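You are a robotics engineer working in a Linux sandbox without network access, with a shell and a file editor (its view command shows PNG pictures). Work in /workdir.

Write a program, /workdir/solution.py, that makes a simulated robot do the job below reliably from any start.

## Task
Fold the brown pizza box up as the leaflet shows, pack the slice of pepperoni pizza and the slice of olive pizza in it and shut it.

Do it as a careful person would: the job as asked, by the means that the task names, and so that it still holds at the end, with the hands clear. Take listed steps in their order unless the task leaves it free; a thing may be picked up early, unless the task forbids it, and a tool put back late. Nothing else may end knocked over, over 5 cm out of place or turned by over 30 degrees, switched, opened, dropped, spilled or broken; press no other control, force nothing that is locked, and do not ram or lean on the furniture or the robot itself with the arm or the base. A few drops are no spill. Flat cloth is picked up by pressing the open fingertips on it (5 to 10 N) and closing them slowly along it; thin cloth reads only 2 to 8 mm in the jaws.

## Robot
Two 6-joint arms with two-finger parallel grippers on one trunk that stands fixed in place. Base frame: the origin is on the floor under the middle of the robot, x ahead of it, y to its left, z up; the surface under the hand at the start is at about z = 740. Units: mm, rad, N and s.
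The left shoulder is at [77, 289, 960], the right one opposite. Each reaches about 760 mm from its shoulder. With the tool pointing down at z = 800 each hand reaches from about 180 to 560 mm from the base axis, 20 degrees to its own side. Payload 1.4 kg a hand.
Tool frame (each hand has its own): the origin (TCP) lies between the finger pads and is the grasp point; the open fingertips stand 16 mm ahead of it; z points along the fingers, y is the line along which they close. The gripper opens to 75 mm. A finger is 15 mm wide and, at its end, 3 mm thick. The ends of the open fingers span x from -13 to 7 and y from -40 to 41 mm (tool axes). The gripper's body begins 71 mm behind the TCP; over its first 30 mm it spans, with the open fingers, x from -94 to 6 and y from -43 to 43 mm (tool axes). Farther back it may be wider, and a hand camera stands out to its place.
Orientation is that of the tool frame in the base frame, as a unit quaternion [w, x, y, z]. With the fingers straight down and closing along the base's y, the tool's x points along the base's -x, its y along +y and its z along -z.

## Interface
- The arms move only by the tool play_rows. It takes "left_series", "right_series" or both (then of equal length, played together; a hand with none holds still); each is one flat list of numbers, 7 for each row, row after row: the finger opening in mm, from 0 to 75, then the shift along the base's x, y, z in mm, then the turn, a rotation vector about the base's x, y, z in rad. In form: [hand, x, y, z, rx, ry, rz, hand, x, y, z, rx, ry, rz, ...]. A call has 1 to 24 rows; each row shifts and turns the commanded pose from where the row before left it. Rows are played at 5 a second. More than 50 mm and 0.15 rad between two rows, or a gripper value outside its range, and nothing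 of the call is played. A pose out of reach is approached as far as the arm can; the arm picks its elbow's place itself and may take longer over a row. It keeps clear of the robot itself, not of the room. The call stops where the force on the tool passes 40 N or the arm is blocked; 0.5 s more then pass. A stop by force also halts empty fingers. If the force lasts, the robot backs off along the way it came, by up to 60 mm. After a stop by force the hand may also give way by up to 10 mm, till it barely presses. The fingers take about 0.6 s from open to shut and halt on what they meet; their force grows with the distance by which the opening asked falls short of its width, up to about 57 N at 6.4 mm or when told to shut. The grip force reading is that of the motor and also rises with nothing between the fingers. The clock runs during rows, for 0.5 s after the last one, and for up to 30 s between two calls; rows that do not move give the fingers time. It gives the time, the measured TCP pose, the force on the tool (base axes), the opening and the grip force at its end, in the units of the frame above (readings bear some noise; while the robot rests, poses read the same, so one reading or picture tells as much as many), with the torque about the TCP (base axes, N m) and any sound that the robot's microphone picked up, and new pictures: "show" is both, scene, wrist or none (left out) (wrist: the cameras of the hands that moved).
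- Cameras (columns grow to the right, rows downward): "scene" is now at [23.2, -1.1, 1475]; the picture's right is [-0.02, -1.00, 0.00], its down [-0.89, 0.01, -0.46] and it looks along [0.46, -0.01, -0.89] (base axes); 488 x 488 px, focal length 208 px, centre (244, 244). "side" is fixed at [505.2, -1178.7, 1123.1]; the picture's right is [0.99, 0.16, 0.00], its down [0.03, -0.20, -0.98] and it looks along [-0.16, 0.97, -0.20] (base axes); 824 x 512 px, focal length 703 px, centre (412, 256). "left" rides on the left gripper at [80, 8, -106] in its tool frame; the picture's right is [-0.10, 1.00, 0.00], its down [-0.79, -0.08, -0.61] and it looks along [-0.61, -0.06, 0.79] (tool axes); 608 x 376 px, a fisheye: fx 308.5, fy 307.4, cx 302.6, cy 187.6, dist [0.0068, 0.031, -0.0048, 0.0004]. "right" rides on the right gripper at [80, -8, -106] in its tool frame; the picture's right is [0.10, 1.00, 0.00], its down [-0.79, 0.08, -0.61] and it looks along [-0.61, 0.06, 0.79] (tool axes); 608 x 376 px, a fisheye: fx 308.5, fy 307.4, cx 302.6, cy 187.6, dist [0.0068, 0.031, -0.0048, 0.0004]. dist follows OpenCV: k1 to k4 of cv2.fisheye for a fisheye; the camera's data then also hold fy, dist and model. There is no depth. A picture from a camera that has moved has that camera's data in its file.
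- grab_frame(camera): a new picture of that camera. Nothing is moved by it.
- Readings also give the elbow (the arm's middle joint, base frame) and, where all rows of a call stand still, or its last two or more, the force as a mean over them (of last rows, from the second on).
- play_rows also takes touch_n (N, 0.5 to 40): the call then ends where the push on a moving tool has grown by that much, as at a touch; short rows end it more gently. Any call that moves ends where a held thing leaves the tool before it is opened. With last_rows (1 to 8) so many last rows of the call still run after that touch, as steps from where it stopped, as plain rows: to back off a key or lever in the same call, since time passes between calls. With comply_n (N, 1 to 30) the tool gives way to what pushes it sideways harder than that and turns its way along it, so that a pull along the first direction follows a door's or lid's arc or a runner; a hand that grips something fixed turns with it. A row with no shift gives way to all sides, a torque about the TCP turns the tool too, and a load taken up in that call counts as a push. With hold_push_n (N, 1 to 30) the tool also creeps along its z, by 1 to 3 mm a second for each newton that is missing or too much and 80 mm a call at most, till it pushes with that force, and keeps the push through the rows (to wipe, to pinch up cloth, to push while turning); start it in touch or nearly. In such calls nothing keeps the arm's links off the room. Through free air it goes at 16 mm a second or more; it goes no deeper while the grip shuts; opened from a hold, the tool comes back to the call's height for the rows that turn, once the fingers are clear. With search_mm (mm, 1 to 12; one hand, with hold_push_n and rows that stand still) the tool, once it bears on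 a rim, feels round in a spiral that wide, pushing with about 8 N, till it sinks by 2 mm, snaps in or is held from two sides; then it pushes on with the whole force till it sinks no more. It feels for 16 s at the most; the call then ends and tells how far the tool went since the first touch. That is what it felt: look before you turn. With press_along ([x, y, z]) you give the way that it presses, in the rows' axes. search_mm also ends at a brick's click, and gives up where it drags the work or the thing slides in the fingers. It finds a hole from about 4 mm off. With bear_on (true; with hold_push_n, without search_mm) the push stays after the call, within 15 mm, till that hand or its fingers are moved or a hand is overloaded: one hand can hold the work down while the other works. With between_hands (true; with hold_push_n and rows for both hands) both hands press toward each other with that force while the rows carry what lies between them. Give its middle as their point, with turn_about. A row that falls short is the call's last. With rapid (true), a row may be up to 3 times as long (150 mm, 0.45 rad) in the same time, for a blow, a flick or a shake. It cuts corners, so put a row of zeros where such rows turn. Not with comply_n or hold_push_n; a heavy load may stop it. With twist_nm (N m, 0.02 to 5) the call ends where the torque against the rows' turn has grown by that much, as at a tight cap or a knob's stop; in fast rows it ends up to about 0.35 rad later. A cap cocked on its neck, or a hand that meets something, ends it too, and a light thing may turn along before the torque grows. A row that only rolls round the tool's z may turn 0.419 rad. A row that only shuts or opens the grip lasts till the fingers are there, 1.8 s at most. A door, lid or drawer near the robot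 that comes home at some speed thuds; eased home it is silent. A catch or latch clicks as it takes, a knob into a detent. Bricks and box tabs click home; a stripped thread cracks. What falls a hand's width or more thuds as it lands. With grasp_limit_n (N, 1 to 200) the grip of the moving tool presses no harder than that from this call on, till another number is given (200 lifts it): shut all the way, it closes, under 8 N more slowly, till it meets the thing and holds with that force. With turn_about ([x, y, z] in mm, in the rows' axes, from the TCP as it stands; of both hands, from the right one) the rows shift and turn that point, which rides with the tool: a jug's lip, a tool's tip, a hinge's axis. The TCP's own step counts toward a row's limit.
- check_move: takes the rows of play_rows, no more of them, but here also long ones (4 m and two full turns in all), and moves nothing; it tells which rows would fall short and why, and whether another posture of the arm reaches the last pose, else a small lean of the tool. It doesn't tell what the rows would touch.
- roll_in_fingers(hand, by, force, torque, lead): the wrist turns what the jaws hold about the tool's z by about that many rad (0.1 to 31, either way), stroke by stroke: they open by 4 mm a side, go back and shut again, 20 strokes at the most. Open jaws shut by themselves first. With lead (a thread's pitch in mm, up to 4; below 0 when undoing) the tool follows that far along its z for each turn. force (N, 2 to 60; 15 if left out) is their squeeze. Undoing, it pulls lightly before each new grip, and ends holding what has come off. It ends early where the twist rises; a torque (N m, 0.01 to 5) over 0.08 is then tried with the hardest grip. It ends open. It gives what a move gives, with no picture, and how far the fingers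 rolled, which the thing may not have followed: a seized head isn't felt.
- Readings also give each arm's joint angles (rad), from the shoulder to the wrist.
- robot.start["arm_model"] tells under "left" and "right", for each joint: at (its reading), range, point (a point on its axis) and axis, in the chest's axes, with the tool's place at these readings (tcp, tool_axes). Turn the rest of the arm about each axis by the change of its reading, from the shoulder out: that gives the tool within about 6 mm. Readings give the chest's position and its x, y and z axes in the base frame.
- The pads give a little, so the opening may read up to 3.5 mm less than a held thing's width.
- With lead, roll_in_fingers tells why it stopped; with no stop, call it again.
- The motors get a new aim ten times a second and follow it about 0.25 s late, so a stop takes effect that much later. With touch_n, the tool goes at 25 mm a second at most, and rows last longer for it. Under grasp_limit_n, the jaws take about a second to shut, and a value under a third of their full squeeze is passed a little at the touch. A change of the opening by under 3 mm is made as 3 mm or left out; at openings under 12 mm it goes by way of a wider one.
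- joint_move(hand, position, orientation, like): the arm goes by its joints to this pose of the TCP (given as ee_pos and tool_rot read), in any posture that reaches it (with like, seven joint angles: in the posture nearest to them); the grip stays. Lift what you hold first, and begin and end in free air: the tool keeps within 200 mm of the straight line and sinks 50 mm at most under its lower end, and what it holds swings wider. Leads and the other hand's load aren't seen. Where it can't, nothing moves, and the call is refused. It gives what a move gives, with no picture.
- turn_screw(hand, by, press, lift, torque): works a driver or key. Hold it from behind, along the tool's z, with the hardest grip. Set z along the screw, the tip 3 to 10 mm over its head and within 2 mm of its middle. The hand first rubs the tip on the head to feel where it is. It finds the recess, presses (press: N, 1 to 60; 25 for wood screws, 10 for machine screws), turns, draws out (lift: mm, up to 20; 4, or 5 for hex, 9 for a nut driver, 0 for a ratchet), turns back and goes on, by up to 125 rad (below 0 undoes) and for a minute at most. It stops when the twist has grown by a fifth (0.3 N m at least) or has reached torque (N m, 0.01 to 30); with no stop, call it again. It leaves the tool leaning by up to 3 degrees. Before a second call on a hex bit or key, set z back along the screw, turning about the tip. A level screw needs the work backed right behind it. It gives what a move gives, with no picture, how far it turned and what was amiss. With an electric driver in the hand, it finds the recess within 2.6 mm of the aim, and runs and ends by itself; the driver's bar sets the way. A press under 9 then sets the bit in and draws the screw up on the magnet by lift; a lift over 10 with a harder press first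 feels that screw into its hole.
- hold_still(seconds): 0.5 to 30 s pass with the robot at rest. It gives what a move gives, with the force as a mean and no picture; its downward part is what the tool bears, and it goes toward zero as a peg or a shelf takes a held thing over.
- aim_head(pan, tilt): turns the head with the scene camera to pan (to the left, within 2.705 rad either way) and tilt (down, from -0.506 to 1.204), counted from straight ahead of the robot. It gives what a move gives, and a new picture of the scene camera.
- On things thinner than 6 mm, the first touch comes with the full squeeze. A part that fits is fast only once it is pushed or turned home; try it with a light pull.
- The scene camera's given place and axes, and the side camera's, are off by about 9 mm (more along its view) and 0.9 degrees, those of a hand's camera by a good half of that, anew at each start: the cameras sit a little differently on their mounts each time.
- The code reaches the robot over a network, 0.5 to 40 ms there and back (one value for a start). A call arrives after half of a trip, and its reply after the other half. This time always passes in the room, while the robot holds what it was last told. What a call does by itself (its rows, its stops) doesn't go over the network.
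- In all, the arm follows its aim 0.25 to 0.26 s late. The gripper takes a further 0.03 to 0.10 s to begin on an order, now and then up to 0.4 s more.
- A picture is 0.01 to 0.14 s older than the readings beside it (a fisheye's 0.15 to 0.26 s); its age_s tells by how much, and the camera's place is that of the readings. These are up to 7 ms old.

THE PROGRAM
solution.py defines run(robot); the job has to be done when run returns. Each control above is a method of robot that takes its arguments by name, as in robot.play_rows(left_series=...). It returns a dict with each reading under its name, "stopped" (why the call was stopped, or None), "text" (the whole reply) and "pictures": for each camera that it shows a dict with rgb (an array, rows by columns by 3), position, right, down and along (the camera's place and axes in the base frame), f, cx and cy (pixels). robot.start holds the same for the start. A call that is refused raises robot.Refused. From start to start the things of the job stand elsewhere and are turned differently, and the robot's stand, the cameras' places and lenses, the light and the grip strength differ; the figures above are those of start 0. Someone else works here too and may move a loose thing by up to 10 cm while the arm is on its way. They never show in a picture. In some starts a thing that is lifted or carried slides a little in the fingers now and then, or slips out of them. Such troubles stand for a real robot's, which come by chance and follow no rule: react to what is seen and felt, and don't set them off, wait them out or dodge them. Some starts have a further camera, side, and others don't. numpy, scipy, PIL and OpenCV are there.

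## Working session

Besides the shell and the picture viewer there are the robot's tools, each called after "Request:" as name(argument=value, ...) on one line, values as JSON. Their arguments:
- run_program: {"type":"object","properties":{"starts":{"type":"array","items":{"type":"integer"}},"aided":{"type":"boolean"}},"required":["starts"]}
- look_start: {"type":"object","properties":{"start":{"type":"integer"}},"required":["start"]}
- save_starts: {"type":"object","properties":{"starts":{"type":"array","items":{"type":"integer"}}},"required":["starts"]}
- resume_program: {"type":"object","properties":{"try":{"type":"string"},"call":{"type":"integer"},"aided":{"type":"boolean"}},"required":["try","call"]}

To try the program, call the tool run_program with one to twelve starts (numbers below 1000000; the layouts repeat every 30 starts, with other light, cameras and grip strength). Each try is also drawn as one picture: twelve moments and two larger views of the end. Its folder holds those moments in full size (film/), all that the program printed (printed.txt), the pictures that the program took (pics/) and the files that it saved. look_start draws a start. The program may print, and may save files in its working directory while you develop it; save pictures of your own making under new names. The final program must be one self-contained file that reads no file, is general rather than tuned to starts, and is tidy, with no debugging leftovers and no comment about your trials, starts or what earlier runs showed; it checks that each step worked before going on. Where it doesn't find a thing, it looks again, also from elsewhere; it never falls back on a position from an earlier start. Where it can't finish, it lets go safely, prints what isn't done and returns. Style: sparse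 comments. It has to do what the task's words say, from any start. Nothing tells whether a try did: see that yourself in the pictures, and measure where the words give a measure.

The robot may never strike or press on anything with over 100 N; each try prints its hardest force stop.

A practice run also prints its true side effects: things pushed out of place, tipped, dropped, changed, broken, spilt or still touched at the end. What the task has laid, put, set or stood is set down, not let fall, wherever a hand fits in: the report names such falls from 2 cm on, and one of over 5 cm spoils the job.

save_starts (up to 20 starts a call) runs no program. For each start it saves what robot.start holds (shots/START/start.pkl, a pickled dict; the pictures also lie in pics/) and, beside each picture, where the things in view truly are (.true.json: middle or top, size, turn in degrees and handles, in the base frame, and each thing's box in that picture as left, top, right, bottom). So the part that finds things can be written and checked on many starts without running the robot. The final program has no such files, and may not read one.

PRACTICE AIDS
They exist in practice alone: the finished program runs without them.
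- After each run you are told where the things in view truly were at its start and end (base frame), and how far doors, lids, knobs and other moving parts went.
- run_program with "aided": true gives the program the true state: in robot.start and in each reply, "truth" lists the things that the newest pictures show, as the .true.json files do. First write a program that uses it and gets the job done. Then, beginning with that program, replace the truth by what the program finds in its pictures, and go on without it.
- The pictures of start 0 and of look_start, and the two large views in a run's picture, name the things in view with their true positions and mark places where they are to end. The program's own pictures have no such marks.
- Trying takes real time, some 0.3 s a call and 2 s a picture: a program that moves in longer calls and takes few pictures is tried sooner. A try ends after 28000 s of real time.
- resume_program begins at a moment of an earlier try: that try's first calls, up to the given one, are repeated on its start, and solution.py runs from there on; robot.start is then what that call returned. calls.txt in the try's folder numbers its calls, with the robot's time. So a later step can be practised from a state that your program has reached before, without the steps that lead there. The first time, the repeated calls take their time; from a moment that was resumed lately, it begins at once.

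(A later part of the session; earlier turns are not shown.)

```bash
cd /workdir && ls && wc -l src/*.py && cat src/g_job.py
```

```text
dev
exp
old
pics
runs
shots
solution.py
src
start0
   287 src/a_geo.py
   155 src/b_arm.py
   196 src/c_find.py
   406 src/c_track.py
   212 src/d_rig.py
   434 src/e_moves.py
   150 src/f_plan.py
   865 src/g_job.py
    10 src/z_run.py
  2715 total
KINDS = "pepperoni", "olive"
SLICE_RIM = np.vstack([np.linspace((0, -49.5, 0), (side * 31.4, 44.4, 0), 12) for side in (1, -1)]
                      + [grid(range(-20, 21, 10), [49], [0])])
SIDES, FRONT_EARS, BACK_EARS, WINGS = (
    [(name, 1), (name, -1)] for name in ("side", "front ear", "back ear", "wing"))
FRONT = "front", "top", "inner"
ROLLED = dict.fromkeys((*FRONT, *SIDES, *FRONT_EARS), (90, 0))
UNROLLED = [{**dict(zip(FRONT, folds)), **dict.fromkeys(SIDES, (76, 3)),
             **dict.fromkeys(FRONT_EARS, (86, 7))}
            for folds in ([(46, 9), (45, 12), (52, 12)], [(45, 9), (38, 12), (5, 8)],
                          [(38, 10), (4, 5), (2, 3)], [(0, 0)] * 3)]
SHUT = {"back": (88, 1), "lid": (94, 3), "flap": (85, 0), **dict.fromkeys(WINGS, (93, 0))}
OPEN = [{"back": (back, 8), "lid": (lid, 8), "flap": (flap, 9)} for back, lid, flap in (
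    (52, 55, 28), (52, 55, 58), (38, 42, 50), (42, 22, 58), (42, 2, 58), (18, 0, 58))]


def room_in_box(places):
    """How far slices at these places in the box keep from where the wings and the flap go."""
    return (vec(79, 80) - np.abs(placed(places, SLICE_RIM)[..., :2] - vec(0, 2))).min((-1, -2))


def fingers_fit(place):
    """Whether the open fingers find room beside a slice at that place in the box."""
    return np.abs(placed(place, grid((-42, 42), (-10, 30), [0]))[:, :2]).max() < 84


def free_berths(taken):
    """The best place in the box for each turn of a slice, beside one that is or will be there."""
    berths = []
    for angle in rad(np.arange(0, 360, 30)):
        places = grid(*[np.arange(-48, 49, 6)] * 2, [angle])
        opposite = places * vec(-1, -1, 1) + np.pi * Z
        others = placed(opposite if taken is None else taken[None], SLICE_RIM)
        between = norm(placed(places, SLICE_RIM)[:, :, None] - others[:, None], axis=-1).min((1, 2))
        room = np.minimum(room_in_box(places), between - 11)
        berths.append((places[room.argmax()], room.max()))
    return [(place, room) for place, room in berths if room > 1]


class Job(Rig):
    """The steps of the job; each looks first, acts, and tells whether it has worked."""

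    def __init__(self, robot):
        super().__init__(robot)
        self.planner, self.lowered = Planner(self), False
        self.walls, self.laid, self.slices, self.board, self.leaflet = [], set(), {}, None, None

    def track(self, view, hinges=(), held=False):
        return self.box.locate(view, hinges, held) > 0.3

    def still_picture(self, arm):
        arm.wait(2)
        self.play()
        return self.picture(arm.side)

    def box_picture(self, arm):
        """A hand's picture, in which other things of the card's colour are marked, too."""
        view = self.still_picture(arm)
        board = grid((-82, 0, 82), range(-132, 133, 66), (0, 22))
        view.paint(view.free, placed(self.board, board), 0)
        if arm.load:
            (p, r), grip = arm.pose(), arm.load[0]
            rim = np.vstack([SLICE_RIM * vec(1.3, 1.2, 1) + height * Z for height in (-8, 24)])
            view.paint(view.free, p + (rim - grip.p) @ grip.r @ r.T, 0)
        return view

    def glance(self, arm, *hinges, held=False):
        return self.track(self.box_picture(arm), hinges, held)

    def look(self, arm, *hinges):
        before = self.box.place
        if not self.glance(arm, *hinges):
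            raise Failed("the box can't be made out")
        if apart(before, self.box.place) > 40:
            raise Failed("the box has moved")

    def viewpoint(self, arm, spot, place=None, unlike=(), distances=(110, 160)):
        """Bring a hand's camera over a spot, in a posture near the present one or unlike some."""
        ways = Viewer.ways(spot, distances)
        marks, q = self.planner.rate(arm, ways, self.box.place if place is None else place)
        marks += np.minimum(self.room(arm, q[:, 0]), 0) * 3
        if len(unlike):
            marks += 12 * np.min([norm((q[:, 0] - old) * vec(1, 1, 1, 1, 2, 0.6), axis=1)
                                  for old in unlike], 0)
        else:
            marks -= 3 * norm(q[:, 0] - arm.q, axis=1)
        if marks.max() < -60:
            raise OutOfReach(f"the {arm.side} camera can't get near")
        self.visit(arm, ways[marks.argmax()].pose, place)

    def inspect(self, arm, spot, *hinges):
        tried = []
        for _ in range(3):
            self.viewpoint(arm, spot, unlike=tried)
            if self.glance(arm, *hinges):
                return
            tried.append(arm.q)
        raise Failed("the box can't be made out")

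    def turned_out(self, arm, hoped, *feared):
        """Look whether the box has the folds hoped for."""
        tried = []
        self.box.loosen(3)
        for _ in range(4):
            self.viewpoint(arm, vec(0, -40, 35), unlike=tried)
            state = self.box.recognise(self.box_picture(arm), (hoped, *feared), len(tried) < 2)
            if state:
                return state is hoped
            tried.append(arm.q)
        raise Failed("the box can't be made out")

    def hand_for(self, place):
        return min(self.arms.values(), key=lambda arm: norm(arm.chain.foot[:2] - place[:2]))

    def overview(self):
        """A scene picture with the arms out of the way, and the box's place in it."""
        for arm in self.arms.values():
            self.park(arm)
        for pan, tilt in ((0.4, 1.1), (-0.4, 1.1), (0, 0.9), (0, 1.1)):
            scene = self.picture("scene")
            place, mark = find_box(scene, self.box.folds)
            if mark > 0.33:
                return scene, vec(*place[:2], wrap(place[2]))
            with suppress(self.robot.Refused, AttributeError):
                self.robot.aim_head(pan=pan, tilt=tilt)
        raise Failed("the box isn't in sight")

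    def find_again(self):
        self.box.loosen(8)
        arm = self.hand_for(self.box.place)
        try:
            self.park(self.other(arm))
            self.inspect(arm, 20 * Z)
        except Failed:
            self.box.x[:3] = self.overview()[1]
            self.box.loosen(15)
            self.inspect(self.hand_for(self.box.place), 20 * Z)

    def survey(self):
        """Find the things, and learn each arm's errors from how its camera sees the flat blank."""
        self.box = Tracker(self.arms)
        scene, first = self.overview()
        self.box.x[:3] = first
        self.box.update(scene, first)
        self.note_surroundings([scene])
        views = []
        for arm in sorted(self.arms.values(), key=lambda arm: -arm.sign * first[1]):
            tried = []
            spots = sorted(grid([0], (-110, -30, 50, 130, 210), [0]),
                           key=lambda spot: norm(placed(first, spot[None]) - arm.chain.foot))
            for spot in (spots[0], spots[3], spots[1], spots[2], spots[0], spots[1]):
                with suppress(OutOfReach):
                    self.viewpoint(arm, spot, unlike=tried,
                                   distances=(90, 140) if tried else (190,))
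                    view = self.box_picture(arm)
                    self.box.see_fingertips(view)
                    views += [view] * self.box.calibrate(view, 48 if tried else 98)
                    tried.append(arm.q)
            self.park(arm)
        scene, last = self.overview()
        self.note_surroundings([scene, *views])
        return len(views) > 6 and apart(last, self.box.place) < 12

    def note_surroundings(self, views):
        self.board, self.leaflet = None, None
        self.check_surroundings(views)
        self.edge = find_table_edge(views[0], self.box.place)

    def check_surroundings(self, views):
        self.board = find_board(views[0], self.box.frames(), self.board)[0]
        self.leaflet = find_leaflet(views, self.leaflet)[0]
        self.things = [leaflet_block(self.leaflet), *board_blocks(self.board)]

    def prepare(self, *roles, enough=-7, **options):
        """Choose the hands and ways for a step, and first slide the box to where they reach."""
        self.check_surroundings([self.picture("scene")])
        for _ in range(4):
            _, arms, ways, carry = self.planner.choose(roles, self.walls, enough, **options)
            if not arms:
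                break
            if not carry:
                self.park(self.other(arms[-1]))
                return *arms, *ways
            self.carry(*carry)
            enough -= 8
        raise OutOfReach("the hands find no room")

    def carry(self, arm, way, path):
        self.park(self.other(arm))
        if self.walls:
            height = 29 if self.slices else 14
            rest = self.pinch(arm, way, way.wall, height)
            hold = way.pose(height + 2)
        else:
            self.visit(arm, way.pose(72))
            self.look(arm)
            self.move(arm, way.pose(12), step=12)
            self.move(arm, way.pose(2, -8 * Z), rows=7)
            ahead = unit(vec(*(path[-1] - path[0])[:2], 0)) @ turn(Z, path[0, 2])
            hold = way.pose(2, 2.5 * ahead - 8 * Z)
        for place in path[1:]:
            self.move(arm, hold, place, step=10)
        self.settle(arm, 3)
        self.box.x[:3] = path[-1]
        self.box.loosen(5 if self.walls else 20)
        arm.withdraw(62, max(arm.opening, 45))
        if self.walls:
            self.box.expect(way.wall, rest, 5)
        if not self.glance(arm):
            self.find_again()

    def pinch(self, arm, way, wall, height, held=False):
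        self.visit(arm, way.pose(72, 45, wall=wall, aside=6))
        if held:
            self.glance(arm, held=True)
        else:
            self.look(arm)
        aside = 0 if wall == "front" else 24 * np.cos(rad(self.box.angle(wall)))
        self.move(arm, way.pose(66, 45, wall=wall, aside=aside))
        self.settle(arm, 2.5)
        self.move(arm, way.pose(height, 45, wall=wall, aside=aside / 2), step=10)
        self.settle(arm)
        self.move(arm, way.pose(height, wall=wall), rows=5)
        self.clench(arm, 8)
        arm.wait(2)
        self.play(grasp_limit_n=30)
        rest = self.box.angle(wall)
        self.box.loosen(4)
        self.box.expect(wall, 88, 3)
        return rest

    def crease(self, hinge, length, top, enough):
        arm, way = self.prepare(Creaser.ways(hinge))
        self.visit(arm, way.pose(0, 75, 22, 75))
        angles = []
        for _ in range(9):
            views = way.views()
            marks, _ = self.planner.rate(arm, views, self.box.place)
            self.move(arm, views[marks.argmax()].pose, step=15)
            self.look(arm, *{hinge} - self.box.fixed)
            angle = self.box.angle(hinge)
            if angle > enough:
                return True
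            in_vain = sum(angle < earlier + 1.5 for earlier in angles)
            if in_vain > 2:
                raise Failed("the crease doesn't take")
            if self.planner.rate(arm, [way], self.box.place)[0][0] < -30 - way.cost:
                break
            angles.append(angle)
            reached = self.stroke(arm, way, length, angle * (angle > (20 if in_vain else 12)), top)
            self.box.expect(hinge, 0.58 * (reached - 16), 12)
            self.box.loosen(4)
        return False

    def stroke(self, arm, way, length, angle, top):
        """Roll the panel up by its gripped edge or, once it is steep, sweep it over."""
        def put(*where, rows=1, step=30, **forces):
            self.move(arm, way.pose(*where, **forces), rows=rows, step=step)

        out, up = length * upward(angle)[1:]
        back, start, lean = min(70 - out, 44 if top < 160 else 48), 5.5 if angle < 4 else 1, 0
        put(start, 75, back, 62)
        put(start, 75, back, 16, step=10)
        self.settle(arm)
        put(start, 75, back, 7, step=6)
        put(start, 75, back, 5 if angle < 4 else 3, press=18, share=0, rows=3)
        width, reached = back + out, angle
        if angle < 30:
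            for i, opening in enumerate(np.arange(72, width - 17, -3)):
                put(start * max(0.4, 1 - i / 11), max(opening, width - 2), back - min(i + 1, 2),
                    opening=opening, press=18, share=0, rows=1 + (opening < width + 4))
            self.play(grasp_limit_n=9)
            width, back = arm.width, np.clip(arm.width + 1 - out, back - 10, back + 5)
        elif angle < 45:
            put(0, width, back, press=23, rows=3)
            self.play(grasp_limit_n=9)
        if angle < 45:
            put(0, width, back, opening=width - 9, press=23, pull=2)
            arm.wait(3)
            while lean < 31 and reached < 100:
                reached += 3
                _, x, z = back * Y + length * upward(reached)
                width = np.sqrt(max(x * x + z * z - up * up, 100))
                lean = deg(np.arctan2(z, x) - np.arctan2(up, width))
                put(-lean, width - 1, back, opening=width - 8, press=23,
                    roll=min(270, lean * 15), pull=3)
            self.play(grasp_limit_n=16 if angle < 20 else 11)
        if reached - lean > 36 and back > 33:
            top = top if back > 43 else min(top, 132)
            for reached in (*np.arange(reached + 8, top, 8), top):
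                reach = min(0.62 * length, 0.545 * back / np.sin(rad(max(reached, 92) - 33)))
                touch = back * Y + reach * upward(reached)
                _, x, z = touch - 2 * upward(reached + 90) - CARD / 2 * Z
                over = reached > 115
                lean = min(33, lean + 8, deg(np.arctan2(z, x)) if over else 33)
                width = max((np.hypot(x, z) - 2) * over,
                            (back * Y + length * upward(reached)) @ upward(lean))
                put(-lean, min(width, 75), back, press=np.interp(reached, [130, 170], [23, 18]),
                    roll=np.interp(reached, [100, 160], [250, -60]), pull=3)
            arm.wait(2)
            self.play(grasp_limit_n=14)
            put(-lean, arm.width, back, press=11, rows=2)
            put(-25, back + 5, back, press=13, roll=100, rows=6)
            put(-12, 72, back, press=12, rows=3)
        arm.line(opening=75, rows=3)
        arm.withdraw(22)
        put(0, 75, back, 66, step=15)
        return reached

    def hold_down(self, arm, way):
        self.visit(arm, way.pose(60))
        self.clench(arm)
        self.move(arm, way.pose(16), step=15)
        self.move(arm, way.pose(5), step=5)
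        self.move(arm, way.pose(1, 4), rows=4)
        self.move(arm, way.pose(0, 20))
        self.play()
        self.box.loosen(1.5)

    def fold_ear(self, hinge, enough):
        side, root = PANELS[hinge][:2]
        spots = [(0, -40), (0, 40),
                 *grid((-60, 0, 60), (170, 240, -175)[:2 + (self.box.angle("front") < 10)])]
        arm, holder, way, hold = self.prepare(
            Sweeper.ways(hinge, self.box.folds), Presser.ways(spots, root), enough=-16)
< truncated lines 347-556 >
..._slices(self, arm, kinds, near, span):
        view, found = self.slice_picture(arm), {}
        for kind in kinds:
            place, _ = find_slice(view, kind, self.floor_at(near), near, span)
            floor = self.floor_at(place)
            place, mark = find_slice(view, kind, floor, place, 30)
            rivals = [slice_score(view, other, floor)(place) for other in KINDS if other != kind]
            if mark > max(0.64, *rivals):
                found[kind] = place
        return found

    def find_slices(self):
        """Look for the slices on the board, in the box, and on the table round them."""
        ends = [self.board + turn(Z, self.board[2]) @ (far * Y) for far in (70, -70)]
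        between = [self.board + (self.box.place - self.board) * share for share in (0.35, 0.65)]
        likely = [self.board, self.box.place][::-1 if self.laid else 1]
        self.slices, tried = {}, []
        for again, spot in enumerate([*likely, *ends, *between] * 2):
            arm = self.hand_for(spot)
            self.park(self.other(arm))
            with suppress(OutOfReach):
                self.viewpoint(arm, 20 * Z, spot, tried * (again > 5), (140, 190))
                kinds = [*KINDS, UPTURNED] if again > 5 or UPTURNED in self.laid else KINDS
                missing = [kind for kind in kinds if kind not in self.slices]
                found = self.spot_slices(arm, missing, spot, 140)
                if CARD in map(self.floor_at, found.values()):
                    self.glance(arm)
                self.slices.update(found)
                tried.append(arm.q)
            if len(self.slices) >= len(KINDS):
                break
        return dict(list(self.slices.items())[:len(KINDS)])

    def pack(self):
        places = self.find_slices()
        inside = {kind: within(self.box.place, place) for kind, place in places.items()}
        packed = [kind for kind in places if room_in_box(inside[kind]) > -1
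                  and (kind in self.laid or not fingers_fit(inside[kind]))]
        if len(packed) == len(KINDS):
            return True
        kinds = [kind for kind in places if kind not in packed]
        if not kinds:
            raise Failed("a slice isn't in sight")
        kinds = [kind for kind in kinds if self.floor_at(places[kind]) == CARD] or kinds
        berths = free_berths(inside[packed[0]] if packed else None)
        if not berths:
            berths, kinds = free_berths(None), packed
        grips = Server.ways()
        marks = {(arm, kind): self.planner.rate(arm, grips, places[kind])[0]
                 for arm in self.arms.values() for kind in kinds}
        arm, kind = max(marks, key=lambda key: marks[key].max())
        best = marks[arm, kind].max()
        if best < -11 and any(self.rake(far, places[far])
                              for far in sorted(kinds, key=lambda k: places[k][0])):
            return False
        ways = [Server(*grip.grip, berth, -mark - room / 2) for berth, room in berths
                for grip, mark in zip(grips, marks[arm, kind]) if mark > best - 7]
        if not ways:
            raise Failed("a slice is out of reach")
        self.serve(*self.prepare(ways, enough=-8, teams=[(arm,)]), kind, places[kind])
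        return False

    def sight(self, arm, kind, place, floor):
        """The exact place of a slice that lies just under the fingers, or squashed between them."""
        view = self.still_picture(arm) if arm.load else self.slice_picture(arm)
        found, mark = gauge_slice(view, kind, place, floor, 0.88 if arm.load else 0.99)
        if mark < 0.69 - self.planner.caution / 100 or norm((found - place)[:2]) > 18:
            raise Failed("the slice has moved")
        return found

    def check_hold(self, arm, way, kind):
        """Note how far the slice has slid in the fingers, unless the camera sees it edge on."""
        self.play()
        if way.grip[1] < 20:
            p, r = arm.pose()
            spin = r @ way.r.T
            x, y, z = p - spin @ way.p
            place = vec(x, y, np.arctan2(spin[1, 0], spin[0, 0]))
            way.slip(within(place, self.sight(arm, kind, place, z - TABLE)))

    def serve(self, arm, way, kind, seen):
        self.visit(arm, way.hover(self.floor_at(seen)), seen)
        place = self.spot_slices(arm, [kind], seen, 100).get(kind)
        if place is None or apart(seen, place) > 35:
            return
        self.take(arm, way, kind, place)
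        self.visit(arm, way.entering(80))
        self.look(arm)
        with suppress(Failed):
            self.check_hold(arm, way, kind)
        if arm.width < 15:
            raise Failed("the slice has slipped out")
        self.move(arm, way.entering(40), step=12)
        self.move(arm, way.pose(37, 0, way.berth), step=5)
        self.settle(arm, 3.5)
        self.lay(arm, way, self.box.place + turn(Z, self.box.place[2]) @ way.berth)
        self.laid.add(kind)
        self.box.loosen(3)
        self.glance(arm)

    def take(self, arm, way, kind, place):
        floor = self.floor_at(place)
        gape = 57 if floor == CARD and not way.grip[0] else 65
        for height in (32, 18):
            self.move(arm, way.pose(floor + height, gape), place, step=10)
            self.settle(arm, 2)
            place = self.sight(arm, kind, place, floor)
        self.move(arm, way.pose(floor + 15, gape), place)
        self.move(arm, way.pose(floor, gape), place, step=4)
        self.settle(arm)
        self.laid.discard(kind)
        self.clench(arm, SOFT)
        # Fingertips that drag on the board stop short of the slice.
        self.move(arm, way.pose(floor + 4, 0), place, rows=3)
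        self.clench(arm, SOFT)
        if arm.width < 20:
            raise Failed("the fingers missed the slice")
        arm.load = way, place
        self.move(arm, way.pose(floor + 20, 0), place, step=4)
        self.check_hold(arm, way, kind)
        self.move(arm, way.pose(80, 0), place, step=12)

    def lay(self, arm, way, place):
        floor = self.floor_at(place)
        self.move(arm, way.pose(floor + 9, 0), place, step=10)
        self.settle(arm, 2)
        self.move(arm, way.pose(floor + 1, 0), place, step=3)
        self.play()
        arm.load = None
        arm.grip(arm.width + 12)
        self.play()
        self.move(arm, way.pose(floor + 20, arm.opening), place, step=7)
        self.move(arm, way.pose(85, arm.opening), place, step=15)

    def rake(self, kind, place):
        """Draw a slice over the board toward the arm; tells whether there was room for that."""
        arm = self.hand_for(place)
        middle = placed(place, vec(0, 12, 0)[None])[0]
        nearest = np.clip(within(self.board, arm.chain.foot), 42 - BOARD, BOARD - 42) * vec(1, 1, 0)
        away = middle - placed(self.board, nearest[None])[0]
        frame = vec(*middle[:2], np.arctan2(away[1], away[0]))
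        rim = (placed(place, SLICE_RIM) - middle) @ turn(Z, frame[2])
        edge = rim[np.abs(rim[:, 1]) < 16, 0].max() - 2
        ways = Raker.ways(edge, min(norm(away), 110))
        marks = self.planner.rate(arm, ways, frame)[0]
        gain = away @ unit(middle - arm.chain.foot)
        if gain < 15 or marks.max() < -60 or self.floor_at(place) < BOARD[2]:
            return False
        way = ways[marks.argmax()]
        self.park(self.other(arm))
        self.visit(arm, way.pose(way.start, 52), frame)
        for height in (52, 18):
            self.move(arm, way.pose(way.start, height), frame, step=8)
            if apart(self.spot_slices(arm, [kind], place, 100).get(kind, place), place) > 30:
                break
        else:
            self.move(arm, way.pose(way.start), frame, step=4)
            self.settle(arm)
            self.move(arm, way.pose(way.end), frame, step=6)
            self.move(arm, way.pose(way.end + 8, 8), frame)
        arm.shift(50 * Z)
        self.play()
        return True

    def shut(self):
        arm, tucker, way, tuck = self.prepare(Lowerer.ways(), Tucker.ways(),
                                              enough=-10, moving="back")
        ajar = self.box.angle("lid") > 70
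        self.inspect(tucker, vec(0, 0, 40), *["back"] * (not ajar))
        with self.trying():
            if ajar:
                self.visit(tucker, tuck.pressing(70))
                self.press_lid(tucker, tuck)
            else:
                self.lower_lid(arm, tucker, way, tuck)
                self.tuck_flap(arm, tucker, way, tuck)
                self.press_lid(tucker, tuck)
                self.move(arm, way.backing().off(20 * Y))
                arm.shift(50 * Z)
            self.play()
        self.park(arm)
        down = self.turned_out(tucker, SHUT, *OPEN)
        return down and self.box.angle("lid") > 85 and self.covered(tucker)

    def covered(self, arm):
        """Whether the slices are out of sight."""
        view = self.still_picture(arm)
        return all(find_slice(view, kind, CARD, self.box.place, 60)[1] < 0.64
                   for kind in self.slices)

    def lower_lid(self, arm, tucker, way, tuck):
        self.visit(tucker, tuck.holding().off(45 * upward(50, -1)))
        self.move(tucker, tuck.holding().off(10 * upward(50, -1)), step=10)
        self.settle(tucker, 1)
        self.move(tucker, tuck.holding().off(0), step=4)
        self.move(tucker, tuck.holding(), rows=4)
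        self.play(grasp_limit_n=30)
        start = max(2, self.box.angle("back") - 11)
        path = way.closing_again() if self.lowered else way.closing(start)
        self.visit(arm, path[0].off(60 * upward(55)))
        for pose in path:
            self.move(arm, pose, step=18)
        self.play()
        self.lowered = True
        tucker.withdraw(0)
        self.move(tucker, tuck.holding().off(vec(0, -60, 4)), step=15)
        self.play()
        self.box.expect("back", 90.5, 0.5)
        self.box.expect("lid", 57, 4)
        self.box.loosen(3)

    def tuck_flap(self, arm, tucker, way, tuck):
        self.visit(tucker, tuck.tucking(57, 55, 0).off(vec(0, -15, 40), 75))
        self.glance(tucker, "lid", "flap", held=True)
        lid, flap = self.box.angle("lid"), self.box.angle("flap")
        self.move(tucker, tuck.tucking(lid, flap, 0).off(25 * Z), rows=3)
        self.move(tucker, tuck.tucking(lid, flap - 14, 0), step=8)
        self.settle(tucker)
        for step in ((lid, flap + 6, 0.5), (lid + 3, flap + 16, 1.3)):
            self.move(tucker, tuck.tucking(*step), rows=3)
        self.play(grasp_limit_n=20)
        self.move(arm, way.lowering(60).off(vec(0, 25, 30)))
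        self.move(arm, way.backing().off(vec(0, 15, 50)))
        self.move(arm, way.backing().off(8 * Y), step=12)
        self.settle(arm)
        self.move(arm, way.backing(), step=4)
        self.play()
        for lid, flap, force in ((64, 80, 2.5), (68, 92, 3.6), (72, 104, 4.5),
                                 (76, 104, 4.5), (79, 101, 4)):
            self.move(tucker, tuck.tucking(lid, flap, force), rows=3)
            self.move(arm, way.backing(force * np.sin(rad(lid + flap - 90))), rows=3)
            self.insist(arm, tucker)
        self.move(arm, way.backing(), rows=3)

    def press_lid(self, tucker, tuck):
        self.move(tucker, tuck.pressing(14, 2.5, 46), step=8, rows=7)
        self.move(tucker, tuck.pressing(16, 2.5), rows=4)
        self.move(tucker, tuck.pressing(0, 3), rows=5)
        self.insist(tucker)
        tucker.withdraw(50)

    def let_go(self):
        """Put back what is held, and lift the fingers off the work."""
        for arm in self.arms.values():
            if arm.rows:
                arm.forget_plan()
        for arm in sorted(self.arms.values(), key=lambda arm: -arm.width):
            if arm.load:
                self.clench(arm, SOFT)
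            if arm.load and arm.width > 15:
                (way, place), (p, r) = arm.load, arm.pose()
                if norm(p[:2] - place[:2]) > 40:
                    self.move(arm, Pose(vec(*p[:2], 85), r), np.zeros(3), step=12)
                    self.visit(arm, way.pose(80, 0), place)
                    self.settle(arm, 3)
                self.lay(arm, way, place)
            arm.load = None
            if self.room(arm, arm.q_plan) < -5:
                arm.retreat()
            self.play(grasp_limit_n=20)

    def achieve(self, tries, step, *details):
        self.planner.caution, lost = 0, False
        for _ in range(tries):
            try:
                if lost:
                    self.let_go()
                    if step != self.survey:
                        self.find_again()
                lost = False
                if step(*details):
                    return True
            except TROUBLES as trouble:
                self.report(trouble)
                lost = True
        return False

    @contextmanager
    def trying(self):
        """After a move that fails, go on with the fingers clear of the work."""
        try:
            yield
        except TROUBLES as trouble:
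            self.report(trouble)
            self.let_go()

    def report(self, trouble):
        print("Trouble:", trouble)
        cramped = isinstance(trouble, OutOfReach)
        self.planner.caution = 0 if cramped else min(self.planner.caution + 5, 12)

    def finish(self):
        for _ in range(3):
            with suppress(*TROUBLES):
                self.let_go()
                for arm in self.arms.values():
                    self.park(arm)
                return

    def make_room(self):
        self.prepare(Roller.ways(), SideHolder.ways(), enough=-11)
        return True

    def raise_side(self):
        sides = [hinge for hinge in SIDES if hinge not in self.walls]
        hinge = max(sides, key=lambda side: self.planner.choose([Creaser.ways(side)])[0])
        if self.crease(hinge, 48.2, 142, 72):
            self.walls.append(hinge)
        return len(self.walls) == 2

    def check_ears(self):
        arm = self.hand_for(placed(self.box.place, 80 * Y[None])[0])
        self.park(self.other(arm))
        self.inspect(arm, vec(0, 80, 25), *BACK_EARS)
        return all(self.box.angle(ear) > 80 or self.fold_ear(ear, 80) for ear in BACK_EARS)

    def steps(self):
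        yield "find the things", 4, self.survey
        yield "raise the side walls", 14, self.raise_side
        yield "make room for the front wall", 4, self.make_room
        for ear in FRONT_EARS + BACK_EARS:
            yield f"fold the {ear[0]}s in", 6, self.fold_ear, ear, 76
        yield "roll the front wall over", 5, self.fold_front
        yield "press its tabs home", 4, self.latch
        yield "keep the back ears in", 5, self.check_ears
        for wing in WINGS:
            yield "raise the lid's wings", 6, self.crease, wing, 38, 180, 84
        yield "raise the lid's flap", 5, self.crease, "flap", 39, 115, 48
        yield "raise the back wall", 5, self.raise_back
        yield "pack the slices", 14, self.pack
        yield "shut the lid", 6, self.shut
```

```bash
cd /workdir && sed -n 343,560p src/g_job.py
```

```text
            hand.shift(72 * Z, step=20)
        self.box.expect(hinge, 84, 10)
        self.box.expect(side, self.box.angle(side) - 4, 5)
        self.box.loosen(2)
        self.park(holder)
        self.inspect(arm, root * vec(0.6, 1, 0) + 20 * Z, side, hinge)
        return self.box.angle(hinge) > enough

    def fold_front(self):
        arm, holder, way, hold = self.prepare(Roller.ways(), SideHolder.ways(),
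                                              enough=-14, moving="front")
        front, top, inner = (self.box.angle(hinge) for hinge in FRONT)
        self.pinch(holder, hold, SIDES[0], 8)
        holder.withdraw(65, 35)
        self.box.expect(SIDES[0], 77, 3)
        self.pinch(holder, hold, SIDES[1], 8)
        self.inspect(arm, vec(0, -120, 0))
        with self.trying():
            if front < 25:
                self.lift_front(arm, holder, way)
            else:
                self.right_front(arm, holder, way, front, top, inner)
            self.bend_front(arm, holder, way, hold, max(top, 9), max(inner, 6))
            self.roll_front(arm, way, max(inner, 16))
            self.seat_tabs(arm, way)
            self.park(arm)
            holder.withdraw(65, 35)
            self.play()
        self.park(arm)
        return self.turned_out(holder, ROLLED, *UNROLLED)

    def bear_down(self, holder, *force, rows=8):
        holder.line(push=turn(Z, self.box.place[2]) @ force, rows=rows)

    def lift_front(self, arm, holder, way):
        """Tip the box, so that the shut fingers get under its front edge, and raise that."""
        home = holder.pose()[0] - 1.5 * Z
        holder.shift(20 * Z, push=0.5 * Z, step=6)
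        self.settle(holder)
        self.visit(arm, way.under(-212, 55))
        self.clench(arm)
        for y, z in ((-203, 7), (-199, 4)):
            self.move(arm, way.under(y, z), step=8)
            self.settle(arm, 1)
        self.move(arm, way.under(-186, 5, Y), step=4)
        self.move(arm, way.under(-181, 11, (0, 1.5, 0.5)), rows=3)
        self.play()
        holder.line(home, push=-Z, rows=5)
        self.bear_down(holder, 0, -1, -20)
        self.move(arm, way.under(-183, 13, (0, 2.5, 2)), rows=5)
        arm.wait(6)
        for angle in range(10, 91, 5):
            self.move(arm, way.raising(angle))
        self.play()

    def right_front(self, arm, holder, way, front, top, inner):
        """Stand a front wall up again that has sprung back."""
        first = way.rolling(top - 10, inner, 32, -36, 0, 48, front - 10)
        self.visit(arm, first.off(60 * upward(54, -1)))
        self.bear_down(holder, 0, -1, -20)
        self.move(arm, first, step=8)
        for angle in np.linspace(front, 90.5, 10):
            self.move(arm, way.rolling(top + 5, inner + 5, 32, -36, 2.3, 48, angle), step=8)
        self.play()

    def bend_front(self, arm, holder, way, hold, top, inner):
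        """Bend the inner wall over the first ear, and hold it while the holder changes sides."""
        for hinge, angle in zip((*FRONT, *FRONT_EARS), (89, top, inner, 90, 90)):
            self.box.expect(hinge, angle, 3 + top / 10)
        self.box.x[:2] -= 0.6 * holder.lag()[:2]
        self.box.loosen(4)
        if self.glance(arm, "front", held=True) and self.box.angle("front") < 70:
            raise Failed("the front wall stayed down")
        if top < 15:
            self.move(arm, way.rolling(10, 7, 33, -32, 3.5, 48), rows=8)
        self.bear_down(holder, 0, -3, -20)
        for angle in (15, 25, 35, 45):
            self.move(arm, way.rolling(max(angle, top), max(inner, 13), 32, -38, 5, 48), rows=3)
        self.play(grasp_limit_n=25)
        self.move(arm, way.bent(max(inner, 16)), rows=4)
        self.bear_down(holder, 0, 0, -10, rows=4)
        self.play()
        holder.withdraw(65, 35)
        self.play()
        for hinge, angle in zip(("top", "inner", *SIDES, *FRONT_EARS),
                                (60, max(inner, 13), 80, 86, 107, 95)):
            self.box.expect(hinge, angle, 4)
        self.box.loosen(2)
        self.pinch(holder, hold, SIDES[0], 8, held=True)
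        holder.line(holder.pose()[0] - 2 * Z)
        self.bear_down(holder, 0, -3, -20)
        for hinge, angle in zip(("top", SIDES[0], FRONT_EARS[0]), (73, 90, 90)):
            self.box.expect(hinge, angle, 3)
        self.glance(arm, held=True)

    def roll_front(self, arm, way, inner):
        self.move(arm, way.bent(inner, 1), rows=8)
        arm.wait(2)
        self.play()
        self.move(arm, way.rolled(54 + inner), rows=8)
        for angle in np.linspace(64 + inner, 160, 9):
            self.move(arm, way.rolled(angle), rows=3)
            arm.wait(1)
        self.play(grasp_limit_n=25)

    def seat_tabs(self, arm, way):
        """Squeeze the inner wall against the ears; the inner finger rises to let the tabs slide."""
        for enough in (10.5, 10.5, 10.5, 11.5, 12.5, 14):
            self.move(arm, way.squeezing(3, arm.width + 3), rows=3)
            for share in np.linspace(0.2, 1, 5):
                self.move(arm, way.squeezing(3 - 7 * share, arm.width * (1 - share)), rows=2)
                arm.wait(2)
            self.play(grasp_limit_n=40)
            if arm.width < enough and self.rock_tabs(arm, way):
                break
        arm.withdraw(62, 35)
        self.play(grasp_limit_n=20)

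    def rock_tabs(self, arm, way):
        """Rock the tabs into their slots; tells whether the wall stays doubled."""
        for lean, limit, force in ((5, 40, 14), (-3, 20, 1), (6, 20, 16), (-3, 12, 1),
                                   (6, 12, 13), (5, 7, 8)):
            self.move(arm, way.squeezing(lean, 0, force), rows=4)
            arm.wait(3)
            self.play(grasp_limit_n=limit)
            if self.clicks > 1:
                return True
        arm.line(push=np.zeros(3), rows=2)
        arm.grip(24, 18)
        self.play()
        self.clench(arm, 8)
        return arm.width < 13

    def latch(self):
        arm, way = self.prepare(Latcher.ways())
        self.visit(arm, way.ridge(35).off(0, 75))
        self.look(arm)
        self.clench(arm)
        self.move(arm, way.ridge(15))
        self.settle(arm, 1)
        self.move(arm, way.ridge(1), step=5)
        self.move(arm, way.ridge(0, 22), rows=12)
        arm.wait(2)
        self.play()
        arm.withdraw(40)
        self.play()
        self.box.loosen(2)
        return self.clicks > 1

    def raise_back(self):
        holds = [way for way in Presser.ways(grid((-40, 0, 40), (-20, 15)), 15 * Y)
                 if way.clears_walls()]
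        arm, holder, way, hold = self.prepare(Hoister.ways(WINGS), holds, enough=-10, moving="back")
        self.inspect(holder, 20 * Z, *{"back"} - self.box.fixed)
        self.hold_down(holder, hold)
        wing, start = self.pinch(arm, way, way.wall, 14), self.box.angle("back")
        self.box.expect("back", start + 8, 8)
        for angle in np.linspace(start, way.top, 16):
            self.move(arm, way.raised(angle, 3.5))
        arm.wait(3)
        self.play()
        for angle in np.linspace(way.top, 20, 10):
            self.move(arm, way.raised(angle))
        arm.withdraw(50, 30)
        self.play()
        holder.withdraw(0)
        holder.shift(72 * Z, step=20)
        self.box.expect(way.wall, wing, 3)
        self.box.expect("back", 20, 8)
        self.box.loosen(3)
        self.park(arm)
        self.inspect(holder, vec(0, 60, 40), "back")
        if self.box.angle("back") > 11:
            return True
        self.check_ears()
        return False

    def floor_at(self, place):
        if (np.abs(within(self.box.place, place)[:2]) < 88).all():
            return CARD
        return BOARD[2] * (np.abs(within(self.board, place)) < BOARD + 12)[:2].all()

    def slice_picture(self, arm):
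        """A hand's picture, without the red of the box's shaded walls and of upright slices."""
        view = self.still_picture(arm)
        for name, (p, r) in list(self.box.frames().items())[1:]:
            view.paint(view.redness, p + PANELS[name][3] @ r.T, 0)
        for place in (self.slices[kind] for kind in KINDS if kind in self.slices):
            rim = 1.1 * SLICE_RIM + (self.floor_at(place) + SLICE_TOP) * Z
            view.paint(view.redness, placed(place, rim), 0)
        return view

    def spot_slices(self, arm, kinds, near, span):
        view, found = self.slice_picture(arm), {}
        for kind in kinds:
            place, _ = find_slice(view, kind, self.floor_at(near), near, span)
            floor = self.floor_at(place)
            place, mark = find_slice(view, kind, floor, place, 30)
            rivals = [slice_score(view, other, floor)(place) for other in KINDS if other != kind]
            if mark > max(0.64, *rivals):
                found[kind] = place
        return found

    def find_slices(self):
        """Look for the slices on the board, in the box, and on the table round them."""
        ends = [self.board + turn(Z, self.board[2]) @ (far * Y) for far in (70, -70)]
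        between = [self.board + (self.box.place - self.board) * share for share in (0.35, 0.65)]
        likely = [self.board, self.box.place][::-1 if self.laid else 1]
        self.slices, tried = {}, []
        for again, spot in enumerate([*likely, *ends, *between] * 2):
            arm = self.hand_for(spot)
            self.park(self.other(arm))
            with suppress(OutOfReach):
                self.viewpoint(arm, 20 * Z, spot, tried * (again > 5), (140, 190))
                kinds = [*KINDS, UPTURNED] if again > 5 or UPTURNED in self.laid else KINDS
                missing = [kind for kind in kinds if kind not in self.slices]
                found = self.spot_slices(arm, missing, spot, 140)
                if CARD in map(self.floor_at, found.values()):
```

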